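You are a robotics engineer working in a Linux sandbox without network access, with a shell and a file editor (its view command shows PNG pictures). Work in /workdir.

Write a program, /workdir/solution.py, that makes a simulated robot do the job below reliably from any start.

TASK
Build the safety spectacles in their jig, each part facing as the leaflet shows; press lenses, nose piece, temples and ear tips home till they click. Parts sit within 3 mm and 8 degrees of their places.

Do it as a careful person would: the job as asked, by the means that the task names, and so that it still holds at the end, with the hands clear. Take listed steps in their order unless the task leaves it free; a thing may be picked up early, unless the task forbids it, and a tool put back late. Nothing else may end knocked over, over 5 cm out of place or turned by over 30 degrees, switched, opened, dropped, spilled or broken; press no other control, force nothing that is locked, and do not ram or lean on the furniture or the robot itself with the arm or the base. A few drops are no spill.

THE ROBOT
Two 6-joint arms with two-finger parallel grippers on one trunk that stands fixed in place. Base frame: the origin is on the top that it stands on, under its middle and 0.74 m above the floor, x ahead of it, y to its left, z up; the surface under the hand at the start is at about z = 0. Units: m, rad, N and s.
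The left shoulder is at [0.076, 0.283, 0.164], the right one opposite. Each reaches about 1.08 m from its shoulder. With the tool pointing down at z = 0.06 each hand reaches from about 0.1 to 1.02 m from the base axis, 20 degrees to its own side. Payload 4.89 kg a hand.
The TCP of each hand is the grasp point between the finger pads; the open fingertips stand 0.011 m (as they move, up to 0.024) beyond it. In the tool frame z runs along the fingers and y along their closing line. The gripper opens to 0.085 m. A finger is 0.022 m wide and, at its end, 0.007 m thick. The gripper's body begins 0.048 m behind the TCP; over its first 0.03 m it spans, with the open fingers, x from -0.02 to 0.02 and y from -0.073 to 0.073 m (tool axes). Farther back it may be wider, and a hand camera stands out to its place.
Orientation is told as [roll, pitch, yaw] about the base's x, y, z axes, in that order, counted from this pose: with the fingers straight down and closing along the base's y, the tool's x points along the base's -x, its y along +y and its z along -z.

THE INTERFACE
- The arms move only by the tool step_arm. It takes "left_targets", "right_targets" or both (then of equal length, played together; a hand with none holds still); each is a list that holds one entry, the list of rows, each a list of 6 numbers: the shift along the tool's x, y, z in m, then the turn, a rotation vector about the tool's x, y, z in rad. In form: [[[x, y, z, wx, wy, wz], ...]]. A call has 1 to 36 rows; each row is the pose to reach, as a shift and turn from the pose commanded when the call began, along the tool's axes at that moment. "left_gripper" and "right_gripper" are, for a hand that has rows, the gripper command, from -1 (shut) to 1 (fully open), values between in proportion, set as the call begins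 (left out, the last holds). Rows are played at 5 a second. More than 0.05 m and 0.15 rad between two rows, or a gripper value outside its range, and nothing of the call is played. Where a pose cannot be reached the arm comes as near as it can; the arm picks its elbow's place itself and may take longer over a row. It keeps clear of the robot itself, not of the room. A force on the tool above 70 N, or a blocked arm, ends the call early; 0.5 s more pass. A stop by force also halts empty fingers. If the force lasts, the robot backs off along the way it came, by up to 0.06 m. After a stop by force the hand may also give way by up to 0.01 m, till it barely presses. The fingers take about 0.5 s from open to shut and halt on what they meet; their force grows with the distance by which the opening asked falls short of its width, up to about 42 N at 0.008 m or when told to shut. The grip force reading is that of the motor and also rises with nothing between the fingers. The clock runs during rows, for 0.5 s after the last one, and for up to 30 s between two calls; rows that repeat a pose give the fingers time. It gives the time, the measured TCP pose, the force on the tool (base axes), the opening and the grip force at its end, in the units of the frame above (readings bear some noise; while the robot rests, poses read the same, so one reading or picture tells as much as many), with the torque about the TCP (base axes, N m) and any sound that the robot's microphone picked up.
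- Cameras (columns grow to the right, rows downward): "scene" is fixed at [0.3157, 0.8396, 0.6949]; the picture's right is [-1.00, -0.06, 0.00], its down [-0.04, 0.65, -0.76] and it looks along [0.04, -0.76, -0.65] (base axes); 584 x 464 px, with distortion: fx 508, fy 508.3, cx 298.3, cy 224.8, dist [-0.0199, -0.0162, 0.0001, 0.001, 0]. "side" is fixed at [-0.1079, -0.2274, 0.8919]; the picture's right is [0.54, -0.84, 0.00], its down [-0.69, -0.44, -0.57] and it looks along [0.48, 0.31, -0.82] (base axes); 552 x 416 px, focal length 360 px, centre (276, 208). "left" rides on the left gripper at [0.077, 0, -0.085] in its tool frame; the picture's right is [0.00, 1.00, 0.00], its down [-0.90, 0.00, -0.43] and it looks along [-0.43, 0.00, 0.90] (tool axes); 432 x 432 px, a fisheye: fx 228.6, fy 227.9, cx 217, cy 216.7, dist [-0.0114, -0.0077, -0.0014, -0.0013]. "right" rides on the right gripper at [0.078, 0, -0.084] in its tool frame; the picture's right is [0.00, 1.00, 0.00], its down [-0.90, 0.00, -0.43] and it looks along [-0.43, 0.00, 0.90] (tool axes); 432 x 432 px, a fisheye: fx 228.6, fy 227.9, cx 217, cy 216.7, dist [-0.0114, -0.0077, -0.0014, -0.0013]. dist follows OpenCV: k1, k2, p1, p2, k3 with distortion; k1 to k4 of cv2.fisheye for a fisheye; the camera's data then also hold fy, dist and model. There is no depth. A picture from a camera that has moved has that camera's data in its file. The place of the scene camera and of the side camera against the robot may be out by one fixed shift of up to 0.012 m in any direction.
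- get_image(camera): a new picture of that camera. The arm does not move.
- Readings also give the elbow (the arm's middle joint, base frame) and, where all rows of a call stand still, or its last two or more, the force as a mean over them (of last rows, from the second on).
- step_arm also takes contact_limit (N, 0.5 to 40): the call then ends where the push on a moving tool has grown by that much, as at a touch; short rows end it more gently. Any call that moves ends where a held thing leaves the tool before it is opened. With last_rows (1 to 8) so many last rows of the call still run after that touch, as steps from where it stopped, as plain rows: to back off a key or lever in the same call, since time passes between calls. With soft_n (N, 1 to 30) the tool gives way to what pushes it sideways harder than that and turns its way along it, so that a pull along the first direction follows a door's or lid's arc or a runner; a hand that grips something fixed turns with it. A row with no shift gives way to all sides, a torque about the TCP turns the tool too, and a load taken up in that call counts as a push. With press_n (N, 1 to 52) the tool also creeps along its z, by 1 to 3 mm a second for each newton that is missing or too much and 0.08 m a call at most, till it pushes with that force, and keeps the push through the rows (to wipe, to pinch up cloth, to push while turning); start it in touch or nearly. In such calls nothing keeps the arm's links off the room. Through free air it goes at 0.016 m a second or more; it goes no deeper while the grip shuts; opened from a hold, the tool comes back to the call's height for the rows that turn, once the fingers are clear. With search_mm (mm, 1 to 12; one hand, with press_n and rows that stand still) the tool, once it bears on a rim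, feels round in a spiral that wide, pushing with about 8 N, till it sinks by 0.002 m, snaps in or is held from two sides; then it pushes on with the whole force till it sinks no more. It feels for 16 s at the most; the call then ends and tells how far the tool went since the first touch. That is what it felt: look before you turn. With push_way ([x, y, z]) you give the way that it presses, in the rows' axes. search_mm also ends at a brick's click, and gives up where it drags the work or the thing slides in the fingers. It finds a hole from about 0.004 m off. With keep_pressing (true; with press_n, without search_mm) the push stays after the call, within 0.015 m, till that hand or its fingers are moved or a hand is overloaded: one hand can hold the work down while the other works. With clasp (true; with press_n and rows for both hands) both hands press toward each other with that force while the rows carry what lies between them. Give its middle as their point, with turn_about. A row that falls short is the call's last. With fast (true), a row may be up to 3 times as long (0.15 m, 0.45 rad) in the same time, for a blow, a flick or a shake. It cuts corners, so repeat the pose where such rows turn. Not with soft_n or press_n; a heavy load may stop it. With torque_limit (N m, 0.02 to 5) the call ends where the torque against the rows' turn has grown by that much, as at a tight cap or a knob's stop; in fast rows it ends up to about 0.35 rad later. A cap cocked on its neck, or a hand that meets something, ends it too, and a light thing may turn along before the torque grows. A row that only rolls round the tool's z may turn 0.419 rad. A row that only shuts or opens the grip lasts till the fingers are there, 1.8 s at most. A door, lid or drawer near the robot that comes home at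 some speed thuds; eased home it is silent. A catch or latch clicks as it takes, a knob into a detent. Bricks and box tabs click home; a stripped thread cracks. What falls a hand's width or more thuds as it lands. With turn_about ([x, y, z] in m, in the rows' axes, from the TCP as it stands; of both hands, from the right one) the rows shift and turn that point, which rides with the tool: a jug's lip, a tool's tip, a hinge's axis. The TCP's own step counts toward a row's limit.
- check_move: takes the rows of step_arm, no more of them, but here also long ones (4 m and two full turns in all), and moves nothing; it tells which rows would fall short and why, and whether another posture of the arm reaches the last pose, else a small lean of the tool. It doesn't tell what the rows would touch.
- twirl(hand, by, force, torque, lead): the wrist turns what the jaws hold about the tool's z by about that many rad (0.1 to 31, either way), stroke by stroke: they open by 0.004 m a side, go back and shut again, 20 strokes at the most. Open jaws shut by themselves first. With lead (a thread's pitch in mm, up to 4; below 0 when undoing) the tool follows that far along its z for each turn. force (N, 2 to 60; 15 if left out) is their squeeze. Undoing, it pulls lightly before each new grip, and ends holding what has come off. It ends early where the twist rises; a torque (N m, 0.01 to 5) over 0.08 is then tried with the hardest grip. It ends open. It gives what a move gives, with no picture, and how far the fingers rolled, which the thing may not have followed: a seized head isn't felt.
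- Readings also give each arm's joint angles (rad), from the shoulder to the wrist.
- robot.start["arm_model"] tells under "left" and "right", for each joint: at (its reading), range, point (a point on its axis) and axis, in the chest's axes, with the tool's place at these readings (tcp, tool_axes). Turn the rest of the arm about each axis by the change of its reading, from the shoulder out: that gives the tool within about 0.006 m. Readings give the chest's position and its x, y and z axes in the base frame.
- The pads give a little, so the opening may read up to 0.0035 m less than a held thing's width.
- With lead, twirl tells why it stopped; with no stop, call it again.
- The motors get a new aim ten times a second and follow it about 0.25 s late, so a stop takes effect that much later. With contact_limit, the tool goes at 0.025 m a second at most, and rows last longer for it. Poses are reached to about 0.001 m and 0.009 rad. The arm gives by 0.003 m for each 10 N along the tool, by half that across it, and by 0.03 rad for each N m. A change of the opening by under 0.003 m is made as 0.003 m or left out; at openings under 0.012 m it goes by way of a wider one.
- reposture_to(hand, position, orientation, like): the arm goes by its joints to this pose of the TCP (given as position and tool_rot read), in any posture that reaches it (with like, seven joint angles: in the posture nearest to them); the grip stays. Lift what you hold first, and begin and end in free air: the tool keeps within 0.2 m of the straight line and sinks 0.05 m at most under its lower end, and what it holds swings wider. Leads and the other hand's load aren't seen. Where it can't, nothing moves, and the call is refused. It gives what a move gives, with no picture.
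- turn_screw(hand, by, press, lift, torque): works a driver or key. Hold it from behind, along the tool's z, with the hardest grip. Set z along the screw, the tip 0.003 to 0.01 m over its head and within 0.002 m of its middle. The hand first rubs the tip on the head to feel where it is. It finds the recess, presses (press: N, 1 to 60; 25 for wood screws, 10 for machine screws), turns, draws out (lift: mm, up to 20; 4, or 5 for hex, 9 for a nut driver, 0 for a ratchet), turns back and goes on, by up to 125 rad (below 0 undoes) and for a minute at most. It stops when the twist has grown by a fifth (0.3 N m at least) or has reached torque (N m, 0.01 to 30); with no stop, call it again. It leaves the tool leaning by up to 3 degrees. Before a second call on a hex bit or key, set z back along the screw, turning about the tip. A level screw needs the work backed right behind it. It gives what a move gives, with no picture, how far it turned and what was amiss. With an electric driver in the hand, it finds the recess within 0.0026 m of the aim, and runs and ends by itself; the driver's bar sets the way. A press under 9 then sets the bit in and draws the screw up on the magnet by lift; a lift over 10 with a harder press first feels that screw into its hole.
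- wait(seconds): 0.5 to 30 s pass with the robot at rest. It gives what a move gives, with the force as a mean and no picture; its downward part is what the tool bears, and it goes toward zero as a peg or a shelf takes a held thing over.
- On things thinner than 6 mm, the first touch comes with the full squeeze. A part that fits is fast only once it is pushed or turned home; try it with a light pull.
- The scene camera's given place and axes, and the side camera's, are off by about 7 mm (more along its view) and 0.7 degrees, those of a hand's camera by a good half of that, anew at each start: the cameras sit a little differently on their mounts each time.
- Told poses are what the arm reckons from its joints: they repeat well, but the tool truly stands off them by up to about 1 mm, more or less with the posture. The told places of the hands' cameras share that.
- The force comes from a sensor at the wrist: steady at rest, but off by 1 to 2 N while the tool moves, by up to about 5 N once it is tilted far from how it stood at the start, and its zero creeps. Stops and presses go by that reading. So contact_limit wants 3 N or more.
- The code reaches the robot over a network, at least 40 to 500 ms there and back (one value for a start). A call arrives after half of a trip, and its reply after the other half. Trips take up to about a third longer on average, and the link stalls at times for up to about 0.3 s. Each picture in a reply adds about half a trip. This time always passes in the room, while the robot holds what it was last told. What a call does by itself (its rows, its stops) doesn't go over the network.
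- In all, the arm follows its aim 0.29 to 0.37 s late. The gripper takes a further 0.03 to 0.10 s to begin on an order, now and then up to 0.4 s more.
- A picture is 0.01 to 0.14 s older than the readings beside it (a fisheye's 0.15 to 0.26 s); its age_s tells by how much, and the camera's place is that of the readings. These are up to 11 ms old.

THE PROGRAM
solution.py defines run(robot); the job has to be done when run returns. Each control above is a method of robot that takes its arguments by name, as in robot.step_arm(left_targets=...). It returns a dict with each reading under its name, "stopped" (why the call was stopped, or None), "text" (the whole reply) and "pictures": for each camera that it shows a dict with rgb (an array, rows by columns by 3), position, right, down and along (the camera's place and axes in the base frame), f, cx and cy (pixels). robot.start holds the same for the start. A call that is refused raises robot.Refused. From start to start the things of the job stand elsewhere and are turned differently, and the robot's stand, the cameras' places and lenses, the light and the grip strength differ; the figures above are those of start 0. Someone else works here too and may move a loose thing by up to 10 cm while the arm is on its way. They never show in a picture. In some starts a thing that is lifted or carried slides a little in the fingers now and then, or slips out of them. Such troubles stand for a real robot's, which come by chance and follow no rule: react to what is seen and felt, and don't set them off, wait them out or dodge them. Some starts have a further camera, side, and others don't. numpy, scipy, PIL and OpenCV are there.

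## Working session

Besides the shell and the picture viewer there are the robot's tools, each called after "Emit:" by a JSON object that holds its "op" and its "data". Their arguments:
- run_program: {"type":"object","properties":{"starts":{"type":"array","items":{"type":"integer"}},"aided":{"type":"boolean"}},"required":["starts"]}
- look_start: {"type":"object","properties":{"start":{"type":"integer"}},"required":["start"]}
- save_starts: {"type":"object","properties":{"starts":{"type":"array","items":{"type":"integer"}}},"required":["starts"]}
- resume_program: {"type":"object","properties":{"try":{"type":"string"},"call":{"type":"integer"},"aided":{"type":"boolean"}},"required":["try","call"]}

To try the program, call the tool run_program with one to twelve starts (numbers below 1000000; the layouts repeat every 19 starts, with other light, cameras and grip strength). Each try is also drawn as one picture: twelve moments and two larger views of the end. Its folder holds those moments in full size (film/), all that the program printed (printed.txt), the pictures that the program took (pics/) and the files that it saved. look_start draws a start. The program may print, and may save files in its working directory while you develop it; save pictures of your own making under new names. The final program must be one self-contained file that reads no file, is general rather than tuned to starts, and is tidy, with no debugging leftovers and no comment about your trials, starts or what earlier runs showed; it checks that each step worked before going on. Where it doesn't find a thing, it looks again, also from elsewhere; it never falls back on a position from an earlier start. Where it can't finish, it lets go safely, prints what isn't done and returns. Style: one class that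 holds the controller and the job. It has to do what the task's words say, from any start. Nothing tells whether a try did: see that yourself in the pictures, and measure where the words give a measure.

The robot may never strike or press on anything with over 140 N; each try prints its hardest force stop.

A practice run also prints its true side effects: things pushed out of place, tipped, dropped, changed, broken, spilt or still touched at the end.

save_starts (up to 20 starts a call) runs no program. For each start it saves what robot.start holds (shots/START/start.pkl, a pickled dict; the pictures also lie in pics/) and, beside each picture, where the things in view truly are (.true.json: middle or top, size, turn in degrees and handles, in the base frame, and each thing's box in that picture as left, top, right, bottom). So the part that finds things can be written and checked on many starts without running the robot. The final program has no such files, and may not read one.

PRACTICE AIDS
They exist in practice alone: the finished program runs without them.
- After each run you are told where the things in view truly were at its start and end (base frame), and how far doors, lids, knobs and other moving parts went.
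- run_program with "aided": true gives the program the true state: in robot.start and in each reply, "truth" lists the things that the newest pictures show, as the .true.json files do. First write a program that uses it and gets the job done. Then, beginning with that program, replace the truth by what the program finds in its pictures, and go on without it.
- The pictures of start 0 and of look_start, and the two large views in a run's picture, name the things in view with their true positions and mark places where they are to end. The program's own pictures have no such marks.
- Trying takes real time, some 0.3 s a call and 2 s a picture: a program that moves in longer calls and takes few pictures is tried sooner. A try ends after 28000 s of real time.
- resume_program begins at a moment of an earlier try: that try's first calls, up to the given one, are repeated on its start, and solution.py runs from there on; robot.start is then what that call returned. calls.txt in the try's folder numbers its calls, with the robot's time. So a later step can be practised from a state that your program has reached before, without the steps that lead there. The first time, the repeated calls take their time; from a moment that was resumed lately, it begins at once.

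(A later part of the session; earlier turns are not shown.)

```bash
cd /workdir/dev && python d8.py temple 026_start22:225 026_start22:229 026_start22:232 026_start22:436 026_start22:442; cat ex.py exa.py
```

```text
"""ex.py RUN:a:b ...: redo an examine offline, with its lumps"""
from lib import *
import os,lib
kind=os.environ.get('K','side shield'); ims=[]
for a in sys.argv[1:]:
    run,n0,n1=a.split(':'); L=rlog(run); E=[x for x in L if 'pic' in x and int(n0)<=x['n']<=int(n1) and 'examine' in x['where']]
    b=builder(E[0]); views=[logview(e,b) for e in E]; v=views[0]
    part=min(b.all_of(kind,built=False),key=lambda t:norm(pixels(v,apply(inverse(v.camera),centre(kind,t.pose)))-v.centre))
    mid=centre(kind,part.pose); tr=min([t for e in E for t in e['read']['truth'] if NM.get(t['name'],t['name'])==kind],key=lambda t:norm(t['centre']-mid))
    print(a,[e['n'] for e in E],'believed',np.round(mid*1000),'true',tr['centre'],tr['yaw'],tr['tilt'])
    rec=recognise
    def spy(kind,lump,step,views,boxes,stands):
        s,T=rec(kind,lump,step,views,boxes,stands)
        print('   lump',len(lump),np.round(lump.min(0)*1000),np.round(lump.max(0)*1000),'score %.2f'%s,T is not None and (np.round((centre(kind,T)-tr['centre'])*1000,1),P3(T)[1:])); return s,T
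    lib.recognise=spy
    for vs in ([views[:3],views[:5]] if len(views)>3 else [views]):
        t0=time.time(); f=b.search(kind,vs,(*(mid[:2]-.05),.001),mid+.05,.0025,part); print('  ->',[round(s,2) for s,_ in f],'%.1fs'%(time.time()-t0))
    lib.recognise=rec
    if f:
        T=f[0][1]
        ims+=[cv2.resize(draw(v,SHAPES[kind],inverse(v.camera)@T,4,20),(260,260)) for v in views[:5]]
if ims: mont(ims,'../v/a.png',5)
"""exa.py kind [RUN...]: redo all logged examines offline"""
from lib import *
import glob,os
from multiprocessing import Pool
kind=sys.argv[1]
def one(run):
    L=rlog(run); groups=[]; last=None; out=[]
    for e in L:
        if 'pic' in e:
            if 'examine' in e['where'] and e['read'].get('truth'):
                b=builder(e); v=logview(e)
                ps=[t for t in b.things if t.kind in HOLDS and t.seat is None]
                if not ps: continue
                def off(t):
                    q=apply(inverse(v.camera),centre(t.kind,t.pose)); return np.arccos(q[2]/norm(q))
                t=min(ps,key=off); key=(t.kind,t.pose.tobytes(),e['kw']['camera'])
                if key!=last: groups.append((t.kind,t.pose,[]))
                groups[-1][2].append(e); last=key
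            else: last=None
    for k,T0,E in groups:
        if k!=kind or len(E)<2: continue
        b=builder(E[0]); views=[logview(e,b) for e in E]; part=[t for t in b.things if np.array_equal(t.pose,T0) and t.kind==k][0]
        trs=[t for e in E for t in e['read']['truth'] if NM.get(t['name'],t['name'])==kind]; mid=centre(kind,T0)
        if not trs: continue
        tr=min(trs,key=lambda t:norm(t['centre']-mid))
        if norm(tr['centre']-mid)>.05: continue
        feed=[views[:3],views[3:5]]; used=[]
        def lr(*a,**k): used.append(1); return feed.pop(0) if feed else []
        b.look_round=lr; t0=time.time()
        try:
            b.examine(views[0].hand,part); d=(centre(kind,part.pose)-(part.pose[:3,2]*.003 if kind=='temple' else 0)-tr['centre'])*1000
            y=(heading(part.pose)-tr['yaw']+180)%360-180; tl=tilt(part.pose)-tr['tilt']
            if kind=='lens': y=(y+90)%180-90
            bad=norm(d)>3 or abs(tl)>4 or (abs(y)>4 and tr['tilt']<60)
            o='%s s%.2f r%d d%s y%d t%d'%('BAD' if bad else 'ok ',part.score,len(used),np.round(d,1).tolist(),y,tl)
        except RuntimeError: o='LOST'
        out.append('%s:%d:%d (z%d t%d) %s %.0fs'%(run,E[0]['n'],E[-1]['n'],tr['centre'][2]*1000,tr['tilt'],o,time.time()-t0))
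    return out
if __name__=='__main__':
    runs=sys.argv[2:] or [os.path.basename(os.path.dirname(f)) for f in sorted(glob.glob('/workdir/runs/02[3-9]*/log.pkl'))]
    with Pool(2) as p: R=sum(p.map(one,runs,1),[])
    print('\n'.join(r for r in R if ' ok ' not in r or os.environ.get('ALL'))); print(len(R),'ok',sum(' ok ' in r for r in R),'one round',sum(' r1 ' in r for r in R))
```

View /workdir/v/a.png

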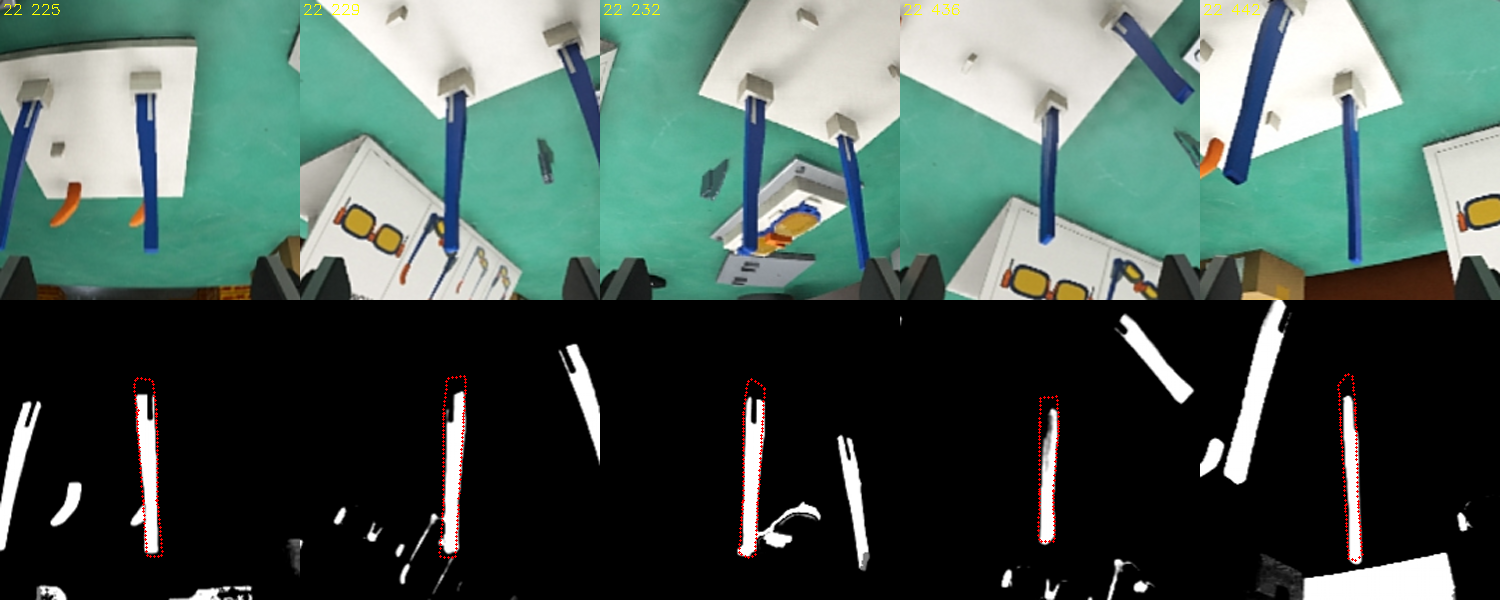

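```bash
cd /workdir; ls; ls dev runs; wc -l src/*.py
```

```text
dev
pics
runs
shots
solution.py
src
src_024
start0
v
dev:
40_v1.py
40_v2.py
40_v3a.py
base.py
base2.py
bound.pkl
build.sh
cam.py
crop.py
d1.py
d2.py
d3.py
d4.py
d5.py
d6.py
d7.py
d8.py
d_s0_left.npy
d_s0_right.npy
e1.py
e10.py
e11.py
e12.py
e2.py
e3.py
e4.py
e5.py
e6.py
e7.py
e8.py
e9.py
ed.py
ex.py
exa.py
fm.py
g1.py
g2.py
g3.py
h1.py
hv.py
hx.py
lib.py
m1.py
m10.py
m11.py
m2.py
m3.py
m4.py
m5.py
m6.py
m7.py
m8.py
m9.py
mk.sh
mont.py
mounts.pkl
mounts2.pkl
nt.sh
p1.py
p2.py
p3.py
px.pkl
px.py
px2.pkl
px2.py
px3.py
resume.py
sc.py
show.py
sl.py
sv.py
sva.py
t1.py
t2.py
t3.py
tp.py
tq.py
truth.py
wrap.py
x_head.py
zv.py

runs:
002_start0
003_start0
004_start0
005_start0
005_start1
005_start2
005_start3
005_start4
005_start5
005_start6
006_start0
007_start0
008_start0
009_start0
010_start0
011_start0
012_start0
013_start0
014_start0
015_start0
016_start0
017_start0
018_start0
019_start1
019_start2
019_start3
020_start0
020_start1
020_start2
020_start3
021_start3
022_start3
023_start0
023_start1
023_start2
023_start3
023_start7
023_start9
024_start0
024_start10
024_start12
024_start13
024_start2
024_start26
024_start4
024_start5
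024_start6
024_start8
025_start4
026_start11
026_start12
026_start14
026_start15
026_start20
026_start22
026_start4
026_start5
026_start6
026_start7
026_start8
026_start9
   15 src/00_head.py
   61 src/10_geometry.py
  109 src/15_shapes.py
  242 src/20_arm.py
  511 src/30_vision.py
  868 src/40_robot.py
 1806 total
```

```bash
cd /workdir; cat src/00_head.py src/10_geometry.py src/15_shapes.py
```

```text
"""Builds the safety spectacles in their jig."""
import functools
import itertools
import re
from types import SimpleNamespace

import cv2
import numpy as np
from numpy.linalg import norm
from scipy import ndimage
from scipy.spatial import ConvexHull
from scipy.spatial.distance import cdist
from scipy.spatial.transform import Rotation

MM = 0.001


# ---------------------------------------------------------------- poses

def pose(place=(0.0, 0.0, 0.0), axes=None):
    """A 4 x 4 pose from a place and a rotation matrix."""
    T = np.eye(4)
    T[:3, 3] = place
    if axes is not None:
        T[:3, :3] = axes
    return T


def shift(x=0.0, y=0.0, z=0.0):
    return pose((x, y, z))


def turn(axis, degrees):
    return pose(axes=Rotation.from_euler(axis, degrees, degrees=True).as_matrix())


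def twist(step):
    """The pose of a shift and a rotation vector, given as six numbers."""
    return pose(step[:3], cv2.Rodrigues(np.array(step[3:], float))[0])


def untwist(T):
    return np.concatenate([T[:3, 3], Rotation.from_matrix(T[:3, :3]).as_rotvec()])


def nudge(T, step):
    """T shifted, and turned about its own origin, along the outer axes."""
    return pose(T[:3, 3] + step[:3], twist(step)[:3, :3] @ T[:3, :3])


def between(A, B):
    """The six numbers that nudge A onto B."""
    return untwist(pose(B[:3, 3] - A[:3, 3], B[:3, :3] @ A[:3, :3].T))


def inverse(T):
    return pose(-T[:3, :3].T @ T[:3, 3], T[:3, :3].T)


def apply(T, points):
    return np.asarray(points) @ T[:3, :3].T + T[:3, 3]


def gap(A, B):
    """Distance in m and angle in degrees between two poses."""
    step = between(A, B)
    return norm(step[:3]), np.degrees(norm(step[3:]))


def tilt(T):
    """Degrees between a pose's z axis and the vertical."""
    return np.degrees(np.arccos(np.clip(T[2, 2], -1, 1)))


def heading(T):
    return np.degrees(np.arctan2(T[1, 0], T[0, 0]))


# ---------------------------------------------------------------- the things, as convex pieces
# All share the frame's axes: x along the frame, y toward its brow, z up. Sizes are given in mm.

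def block(x0, x1, y0, y1, z0, z1):
    return np.array(list(itertools.product((x0, x1), (y0, y1), (z0, z1)))) * MM


def oval(half_x, half_y, z, fullness):
    angle = (np.arange(32) + 0.5) * np.pi / 16
    x, y = (np.sign(v) * np.abs(v) ** 0.8 for v in (np.cos(angle), np.sin(angle)))
    radius = (np.abs(x) ** fullness + np.abs(y) ** fullness) ** (-1 / fullness)
    return np.column_stack([half_x * radius * x, half_y * radius * y, np.full(32, z)]) * MM


def section(half_x, y0, y1, z0, z1, bevel=0.0):
    """A cut through a rod, from its edge at (y0, z0) to that at (y1, z1)."""
    corners = ((bevel, 0), (0, 0.15), (0, 0.85), (bevel, 1)) if bevel else ((0, 0), (0, 1))
    return MM * np.array([(side * (half_x - cut), y0 + (y1 - y0) * at, z0 + (z1 - z0) * at)
                          for side in (-1, 1) for cut, at in corners])


def rod(*sections):
    return [np.concatenate(pair) for pair in zip(sections, sections[1:])]


def frame_shape():
    pieces = [block(-8.5, 8.5, 2.8, 15.2, 0, 5.6)]
    rim = np.stack([oval(27.8, 20.55, 0, 3.47), oval(27.8, 20.55, 5.0, 3.47),
                    oval(23.0, 15.55, 1.5, 3.65), oval(23.0, 15.55, 0, 3.65)], axis=1)
    for side in (-1, 1):
        pieces += [np.concatenate([rim[k], rim[k - 1]]) + [side * 0.033, 0, 0] for k in range(32)]
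        pieces += [block(side * 61.5, side * 71.5, 1, 17, 0, 7.5), block(side * 58, side * 63, 1, 14.2, 0, 5)]
    return pieces


def nose_wing(side):
    return np.concatenate([block(side * 2.4, side * 6.2, -5, -5, 0.2, 9.6),
                           block(side * 6.3, side * 9.5, -21.7, -21.7, 0.3, 10.0)])


SHIELD_WING = ((-7.6, 0), (-30.7, 0), (-28.7, 15.7), (-19.5, 30.3), (-10.1, 34.7), (-7.6, 34.0))
SHAPES = {
    "frame": frame_shape(),
    "lens": [np.concatenate([oval(24.1, 16.7, 0, 3.7), oval(24.35, 16.9, 7.4, 3.7)])],
    "nose piece": [block(-5.9, 5.9, -5, 5, 0, 9.6), block(-1.9, 1.9, -2.9, 2.9, -4.9, 0),
                   nose_wing(-1), nose_wing(1)],
    "temple": rod(section(2.3, -5.5, 5.5, 0, 0), section(2.2, -5.4, 5.5, 30, 30),
                  section(1.85, -0.5, 5.5, 88, 88), section(1.85, -0.4, 5.5, 115, 115)),
    "side shield": [block(-4.55, 4.55, -7.7, 7.7, 0, 24),
                    MM * np.array([(x, y, z) for x in (-1.15, 1.15) for y, z in SHIELD_WING])],
    "ear tip": rod(section(4.5, -6, 6, 0, 0, 1.5), section(4.5, -6, 6, 15, 15, 1.5),
                   section(4.1, -7.2, 2.6, 22.9, 25.9, 1.5), section(4.1, -13.9, -6.5, 33.7, 38.7, 1.5),
                   section(3.3, -18.7, -12.8, 42, 43, 1.5)),
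    "holder": [block(-85, 85, -70, 70, 0, 12)] + [
        piece for y in (-34, 38) for piece in (block(-66, -54, y - 9, y + 9, 12, 30),
                                               block(-2, 2, y - 5, y + 5, 12, 30))],
    "lens rest": [block(-85, 85, -70, 70, 0, 12), block(-61, -29, 16, 46, 12, 21),
                  block(29, 61, 16, 46, 12, 21)],
    "jig": [block(-99, 99, -44, 44, 0, 8), block(-81, 81, -32, 32, 8, 26), block(-79, 79, -26, 26, 26, 31)],
}
SHAPES["leaflet"] = [block(-210, 210, 0, 40, 0, 298)]
SOCKETS = {kind: [shift(x, y, 0.012) for y in (-0.034, 0.038)] for kind, x in (("temple", -0.06), ("ear tip", 0.06))}
PATIENCE = 14
JIG_HEIGHT = 0.026
TABLE = ((-0.02, -0.58), (0.66, 0.66))
COLOURS = {"frame": "blue", "lens": "amber", "nose piece": "orange", "temple": "striped",
           "side shield": "smoke", "ear tip": "orange", "holder": "solid", "lens rest": "solid"}
# How cool the mat, cream, bare metal and grey look at the mat's brightness and for each step brighter,
# and which of them the pieces of the fixtures show.
COOLNESS = ((-0.025, 0.03), (-0.135, 0.15), (0.0, 0.04), (0.04, 0.025))
SURFACES = {"jig": (2, 2, 1), "holder": (1, 1, 1, 1, 1), "lens rest": (3, 3, 3)}
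# How each part can rest, the way in which it is built in coming first.
ON_A_SIDE = [np.eye(4), turn("y", 90), turn("y", -90)]
RESTS = {"lens": [np.eye(4), turn("x", 180), turn("x", 90), turn("x", -90)],
         "nose piece": [turn("x", 15), turn("x", 180), turn("x", -90),
                        turn("y", 90) @ turn("z", -8), turn("y", -90) @ turn("z", 8), np.eye(4)],
         "temple": ON_A_SIDE, "side shield": ON_A_SIDE, "ear tip": ON_A_SIDE}
# Coarser stand-ins, for keeping clear of things.
BULK = dict(SHAPES, frame=[block(-61, 61, -20.5, 20.5, 0, 5.5), block(-71.5, -61.5, 1, 17, 0, 7.5),
                           block(61.5, 71.5, 1, 17, 0, 7.5)],
            lens=[block(-24.3, 24.3, -11, 11, 0, 7.5), block(-21.5, 21.5, -15, 15, 0, 7.5),
                  block(-16, 16, -16.9, 16.9, 0, 7.5)])
# Where the pads may grip: closing axis, spot, width, ideal depth of the spot behind the fingertips,
# and whether the part can be built in from that grip.
HOLDS = {"lens": [("y", (0, 0, 5.5), 33.8, 3, True), ("x", (0, 0, 5.5), 48.7, 3, True)],
         "nose piece": [("x", (0, 2.5, 7), 11.8, 2.5, True), ("y", (0, -8, 5), 26.7, 3, False),
                        ("x", (0, -19, 5), 19, 4, False)],
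         "temple": [("x", (0, 2.5, 85), 3.8, 15, True), ("y", (0, 2.5, 100), 5.9, 3, True)],
         "side shield": [("x", (0, 0, 14), 9.1, 5, True), ("x", (0, -20, 13), 2.3, 5, True),
                         ("y", (0, -11, 8), 37.6, 3, False)],
         "ear tip": [("x", (0, 0, 12), 9, 5, True), ("y", (0, 0, 8), 12, 3, True)]}
# The leaflet's steps in their order: the part and its seat in the frame's axes.
STEPS = [(kind, shift(side * x * MM, y * MM, z * MM)) for kind, x, y, z in (
    ("lens", 33, 0, 1.5), ("nose piece", 0, 9, 5.6), ("temple", 66.5, 9, 7.5),
    ("side shield", 66.5, 9, 7.5), ("ear tip", 66.5, 11.6, 108.6)) for side in ((-1, 1) if x else (0,))]
# The height above its seat at which a part meets the rim, and that at which it waits to be pressed.
RIM = {"lens": 0.004, "nose piece": 0.005, "temple": 0.0065, "side shield": 0.115, "ear tip": 0.014}
CATCH = {"lens": 0.001, "nose piece": 0.001, "temple": 0.0012, "side shield": 0.0, "ear tip": 0.0102}
INSIDE = {"lens": 0.0033, "nose piece": 0.0044, "temple": 0.0037, "side shield": 0.106, "ear tip": 0.0126}
# Where to try for the mouth of a seat, in mm across and along the pads' closing line.
PECKS = ((0, 0), (1.4, 0), (-1.4, 0), (0, 1.2), (0, -1.2), (0, 0), (2.8, 0), (-2.8, 0),
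         (1.4, 1.2), (-1.4, -1.2), (1.4, -1.2), (-1.4, 1.2), (4.2, 0), (-4.2, 0))
APPROACH = {"lens": 0.03, "nose piece": 0.035, "temple": 0.06, "side shield": 0.045, "ear tip": 0.05}
TALLEST = {"lens": 0.08, "nose piece": 0.08, "temple": 0.16, "side shield": 0.19, "ear tip": 0.2}
STANDING = ("lens", "nose piece", "side shield")
AKIN = {"amber": ("amber",), "orange": ("orange", "striped"), "striped": ("striped", "blue", "orange"),
        "smoke": ("smoke",)}
```

```bash
cd /workdir; cat src/20_arm.py
```

```text
# ---------------------------------------------------------------- arm and hand

HANDS = ("left", "right")
OTHER = {"left": "right", "right": "left"}
DOWN = pose(axes=np.diag([-1.0, 1.0, -1.0]))
WIDEST = 0.085
SPARE = 0.007
CAMERA = np.array([0.0775, 0.0, -0.0845])


def hand_pose(place, yaw=0.0, lean=0.0):
    """A tool pose with the fingers down; a positive lean lowers the camera's side."""
    return pose(place) @ turn("z", yaw) @ turn("y", -lean) @ DOWN


def finger_reach(opening):
    """How far the fingertips stand beyond the TCP: they swing on an arc as they shut."""
    return np.sqrt(0.05715 ** 2 - (opening / 2 - 0.0053) ** 2) - 0.0328


def arm_build(model, chest):
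    """The lengths and joint ranges of an arm, from the robot's description of it."""
    point, axis = np.array(model["point"]), np.array(model["axis"])
    side = np.sign(axis[0][2])
    across = side * axis[1]
    tool_z = np.array(model["tool_axes"])[2]
    wrist = point[6] + tool_z * ((point[5] - point[6]) @ tool_z)
    return SimpleNamespace(
        base=point[0] + chest, side=side, ranges=np.array(model["range"])[[0, 1, 3, 4, 5, 6]],
        upper=norm(np.cross(point[3] - point[1], across)), fore=norm(np.cross(point[4] - point[3], across)),
        shoulder=(point[1] - point[0]) @ across, offset=(point[5] - point[0]) @ across,
        wrist=norm(wrist - point[5]), hand=norm(model["tcp"] - wrist))


def wrist_axes(arm, place, tool_z):
    """The wrist's place, the arm's bearing, its sideways axis and the middle wrist axis."""
    wrist = place - arm.hand * tool_z
    x, y = (wrist - arm.base)[:2]
    bearing = np.arctan2(y, x) - arm.side * np.arcsin(min(1.0, arm.offset / np.hypot(x, y)))
    across = np.array([-np.sin(bearing), np.cos(bearing), 0.0])
    middle = np.cross(tool_z, across)
    return wrist, bearing, across, middle / (norm(middle) + 1e-9)


def posture(arm, T):
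    """The elbow-up posture at a tool pose: joints, their room to the limits, links as capsules."""
    tool_z = T[:3, 2]
    wrist, bearing, across, middle = wrist_axes(arm, T[:3, 3], tool_z)
    ahead, inward = np.array([across[1], -across[0], 0.0]), arm.side * across
    knuckle = wrist - arm.wrist * middle
    out, up = (knuckle - arm.base) @ ahead, (knuckle - arm.base)[2]
    bend = np.arccos(np.clip((out ** 2 + up ** 2 - arm.upper ** 2 - arm.fore ** 2)
                             / (2 * arm.upper * arm.fore), -1, 1))
    lift = np.arctan2(out, up) - np.arctan2(arm.fore * np.sin(bend), arm.upper + arm.fore * np.cos(bend))
    joints = np.array([
        arm.side * bearing, lift, bend, lift + bend + np.arctan2(middle[2], middle @ ahead),
        np.arccos(np.clip(tool_z @ inward, -1, 1)), np.arctan2(T[:3, 1] @ middle, -T[:3, 0] @ middle)])
    room = min((joints - arm.ranges[:, 0]).min(), (arm.ranges[:, 1] - joints).min(),
               bend - 0.35, np.sin(joints[4]) - 0.3, 4 * ((wrist - arm.base) @ ahead - 0.08))
    elbow = arm.base + arm.upper * (np.sin(lift) * ahead + [0.0, 0.0, np.cos(lift)])
    forearm_end = knuckle - arm.offset * inward
    links = [(arm.base * [1, 1, 0], arm.base, 0.07),
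             (arm.base, arm.base + (arm.shoulder + 0.02) * inward, 0.064),
             (arm.base + arm.shoulder * inward, elbow + arm.shoulder * inward, 0.052),
             (elbow, elbow + (arm.shoulder + 0.02) * inward, 0.064),
             (elbow, forearm_end, 0.044),
             (forearm_end - 0.025 * inward, knuckle, 0.044),
             (knuckle - 0.025 * middle, wrist, 0.044),
             (wrist - 0.025 * tool_z, T[:3, 3] - 0.105 * tool_z, 0.044)]
    return SimpleNamespace(joints=joints, room=room, links=links)


def straight(A, B, stride=0.045):
    """Poses from A to B, a row apart, the last being B."""
    step = between(A, B)
    count = max(1, int(np.ceil(max(norm(step[:3]) / stride, norm(step[3:]) / 0.14))))
    return [nudge(A, step * k / count) for k in range(1, count + 1)]


def swing(arm, A, B):
    """Like straight, but the hand turns the way round that its last joint allows."""
    rolls = [posture(arm, T).joints[5] for T in (A, B)]
    count = max(len(straight(A, B)), int(abs(rolls[1] - rolls[0]) / 0.14))
    while True:
        way = [A]
        for share in np.arange(1, count + 1) / count:
            blend = A + share * (B - A)
            tool_z = blend[:3, 2] / norm(blend[:3, 2])
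            middle = wrist_axes(arm, blend[:3, 3], tool_z)[3]
            unrolled = pose(blend[:3, 3], np.array([-middle, np.cross(middle, tool_z), tool_z]).T)
            way.append(unrolled @ turn("z", np.degrees(rolls[0] + share * (rolls[1] - rolls[0]))))
        rows = [T for before, after in zip(way, way[1:]) for T in straight(before, after)]
        if len(rows) == count or count > 60:
            return rows
        count += 1 + count // 8


def filled(x, y, z, step, radius):
    """Balls (x, y, z, radius) that fill a box given by its three ranges in mm."""
    axes = [np.linspace(low + radius, high - radius, int(np.ceil((high - low - 2 * radius) / step)) + 1)
            for low, high in (x, y, z)]
    return np.array([(*place, radius) for place in itertools.product(*axes)]) * MM


# A finger, measured from the middle of its tip's inner edge, and what stays still on the hand.
FINGER = np.concatenate([filled((-11, 11), (0, 7), (-10, 0), 3, 0.5),
                         filled((-11, 11), (0, 7), (-38, -8), 4, 3.4),
                         filled((-8, 8), (5, 13.5), (-40, -6), 4, 4),
                         filled((-14, 14), (0, 32), (-58, -39), 7, 7)])
PALM = np.concatenate([filled((-20, 20), (-44, 44), (-105, -49), 12, 12),
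                       filled((-16, 16), (-70, 70), (-78, -52), 12, 12),
                       filled((67, 102), (-19, 19), (-119, -82), 9, 9),
                       filled((36, 76), (-10, 10), (-128, -102), 10, 9)])


@functools.lru_cache(maxsize=500)
def finger_balls(opening):
    """Balls that fill both fingers at an opening, in the tool's axes."""
    finger = FINGER + [0, opening / 2, finger_reach(opening), 0]
    knuckle = np.linspace([0, opening / 2 + 0.022, finger_reach(opening) - 0.05, 0.017],
                          [0, 0.057, -0.066, 0.017], 5)
    half = np.concatenate([finger, knuckle])
    return np.concatenate([half, half * [1, -1, 1, 1]])


def finger_blocks(opening):
    """The two fingers' ends as blocks, a little wider than they are."""
    half, tip = opening / 2 / MM + 0.3, finger_reach(opening) / MM
    return [block(-12, 12, side * half, side * (half + thick), tip - 45, tip - short)
            for side in (-1, 1) for thick, short in ((7.5, -0.7), (14, 5))]


def hand_balls(opening):
    return np.concatenate([finger_balls(opening), PALM])


def link_balls(links):
    return np.concatenate([np.linspace([*a, r], [*b, r], int(norm(b - a) / 0.025) + 2) for a, b, r in links])


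def carry(T, balls):
    return np.column_stack([apply(T, balls[:, :3]), balls[:, 3]])


def solids(T, shape):
    """The boxes round a shape's pieces at the pose T, each as its pose and half sizes."""
    return [(T @ pose((piece.min(0) + piece.max(0)) / 2), (piece.max(0) - piece.min(0)) / 2) for piece in shape]


def packed(boxes):
    """Boxes as arrays: poses, half sizes and half extents along the base's axes."""
    poses, half = (np.array(column) for column in zip(*boxes))
    return poses, half, (np.abs(poses[:, :3, :3]) @ half[..., None])[..., 0]


def clearance(balls, pack):
    """The least distance between balls and packed boxes, up to 0.04; below zero where they overlap."""
    poses, half, extent = pack
    low, high = (balls[:, :3] - balls[:, 3:]).min(0) - 0.04, (balls[:, :3] + balls[:, 3:]).max(0) + 0.04
    near = ((poses[:, :3, 3] + extent > low) & (poses[:, :3, 3] - extent < high)).all(1)
    out = np.abs((balls[:, :3] - poses[near, None, :3, 3]) @ poses[near, :3, :3]) - half[near, None]
    return (norm(np.maximum(out, 0), axis=2) + np.minimum(out.max(2), 0) - balls[:, 3]).min(initial=0.04)


def apart(some, others):
    """The least distance between two sets of balls."""
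    return (cdist(some[:, :3], others[:, :3]) - some[:, 3:] - others[:, 3]).min()


POLE = solids(shift(-0.005, 0, 0.1) @ turn("y", -12), [block(-18, 18, -18, 18, 0, 700)])
POLE_PACK = packed(POLE)
TRUNK = POLE + solids(np.eye(4), [block(-44, 44, -44, 44, 0, 75), block(-100, 70, -28, 28, 75, 104)])
TRUNK_BALLS = link_balls([(np.array(a), np.array(b), radius) for a, b, radius in (
    ((0, 0, 0), (0, 0, 0.04), 0.05), ((-0.07, 0, 0.085), (0.045, 0, 0.085), 0.033),
    ((0, 0, 0.1), (-0.13, 0, 0.7), 0.022))])
PARKED = {"left": hand_pose((0.47, 0.4, 0.42)), "right": hand_pose((0.47, -0.4, 0.42))}
# Raised and turned inward, an arm has its shoulder out of the way of what lies by its foot.
TUCKED = {"left": hand_pose((0.3, 0.1, 0.55)), "right": hand_pose((0.3, -0.1, 0.55))}


# ---------------------------------------------------------------- grips

@functools.cache
def skin(kind):
    """Points spread over and through a part."""
    pieces = []
    for piece in SHAPES[kind]:
        corners = piece[::3] if len(piece) > 16 else piece
        steps = int(np.ptp(piece, axis=0).max() / 0.002) + 2
        pieces.append(np.linspace(corners[:, None], corners[None], steps).reshape(-1, 3))
    points = np.concatenate(pieces)
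    return points[np.unique(np.rint(points / 0.0015), axis=0, return_index=True)[1]]


def fingertip_poses(kind, axis, spot, ideal):
    """Poses of the fingertips round a spot on a part; some stand just over the table that it may lie on."""
    for angle, side in itertools.product(range(-180, 180, 15), (0, -3, 3, -5.5, 5.5, -8, 8)):
        aimed = hand_pose(np.array(spot) * MM, 90 * (axis == "x"), angle) @ shift(side * MM)
        for depth in {ideal, 1.5, 3, 0.5 * ideal + 3}:
            yield angle, aimed @ shift(z=depth * MM)
        for up in (rest[2, :3] for rest in RESTS[kind][kind not in STANDING:]):
            if abs(up @ aimed[:3, 1]) < 0.2 and up @ aimed[:3, 2] < -0.4:
                corner = (apply(aimed, [(-0.011, 0, 0), (0.011, 0, 0)]) @ up).min()
                yield angle, shift(*up * ((skin(kind) @ up).min() + 0.0007 - corner)) @ aimed


@functools.cache
def grips(kind):
    """The ways to hold a part, each with the tool's pose in the part's axes, the width and a cost."""
    points, found = skin(kind), []
    for rank, (axis, spot, width, ideal, builds) in enumerate(HOLDS[kind]):
        for angle, tips in fingertip_poses(kind, axis, spot, ideal):
            x, y, z = apply(inverse(tips), points).T
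            held, firm = (y[(np.abs(x) < 0.011 - edge) & (z < -edge) & (z > -0.06)] for edge in (0, 0.0014))
            if len(firm) and all(abs(np.ptp(some) - width * MM) < 0.0016 for some in (held, firm)):
                tool = tips @ shift(0, (held.min() + held.max()) / 2, -finger_reach(np.ptp(held)))
                side, _, behind = apply(inverse(tips), np.array(spot) * MM) / MM
                cost = 0.5 * rank + abs(behind + ideal) / ideal + (side / 8) ** 2 + 2 * (1 - len(firm) / len(held)) ** 2
                found.append(SimpleNamespace(tool=tool, width=round(np.ptp(held), 4), builds=builds, cost=cost,
                                             group=(rank, angle)))
    return found


def roomy(kind, T, options, pack):
    """Those of the grips whose fingers have room round a part at T, shut and a little open."""
    steepest = 65 if kind in STANDING else 95
    return [grip for grip in options if 180 - tilt(T @ grip.tool) < steepest and all(
        clearance(carry(T @ grip.tool, finger_balls(grip.width + spare)), pack) > 0.0006 for spare in (0, SPARE))]


def centred(kind, tool, width):
    """A tool's pose in a part's axes, once the closing pads have squared the part up between them."""
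    T = inverse(tool)
    axis = T[:3, np.abs(T[1, :3]).argmax()]
    square = twist(np.concatenate([np.zeros(3), np.cross(axis * np.sign(axis[1]), (0, 1, 0))]))
    pad = shift(z=finger_reach(width) - 0.004)
    T = pad @ square @ inverse(pad) @ T
    x, y, z = apply(T, skin(kind)).T
    held = y[(np.abs(x) < 0.011) & (z < finger_reach(width))]
    return inverse(shift(y=-(held.min() + held.max()) / 2 if len(held) else 0.0) @ T)
```

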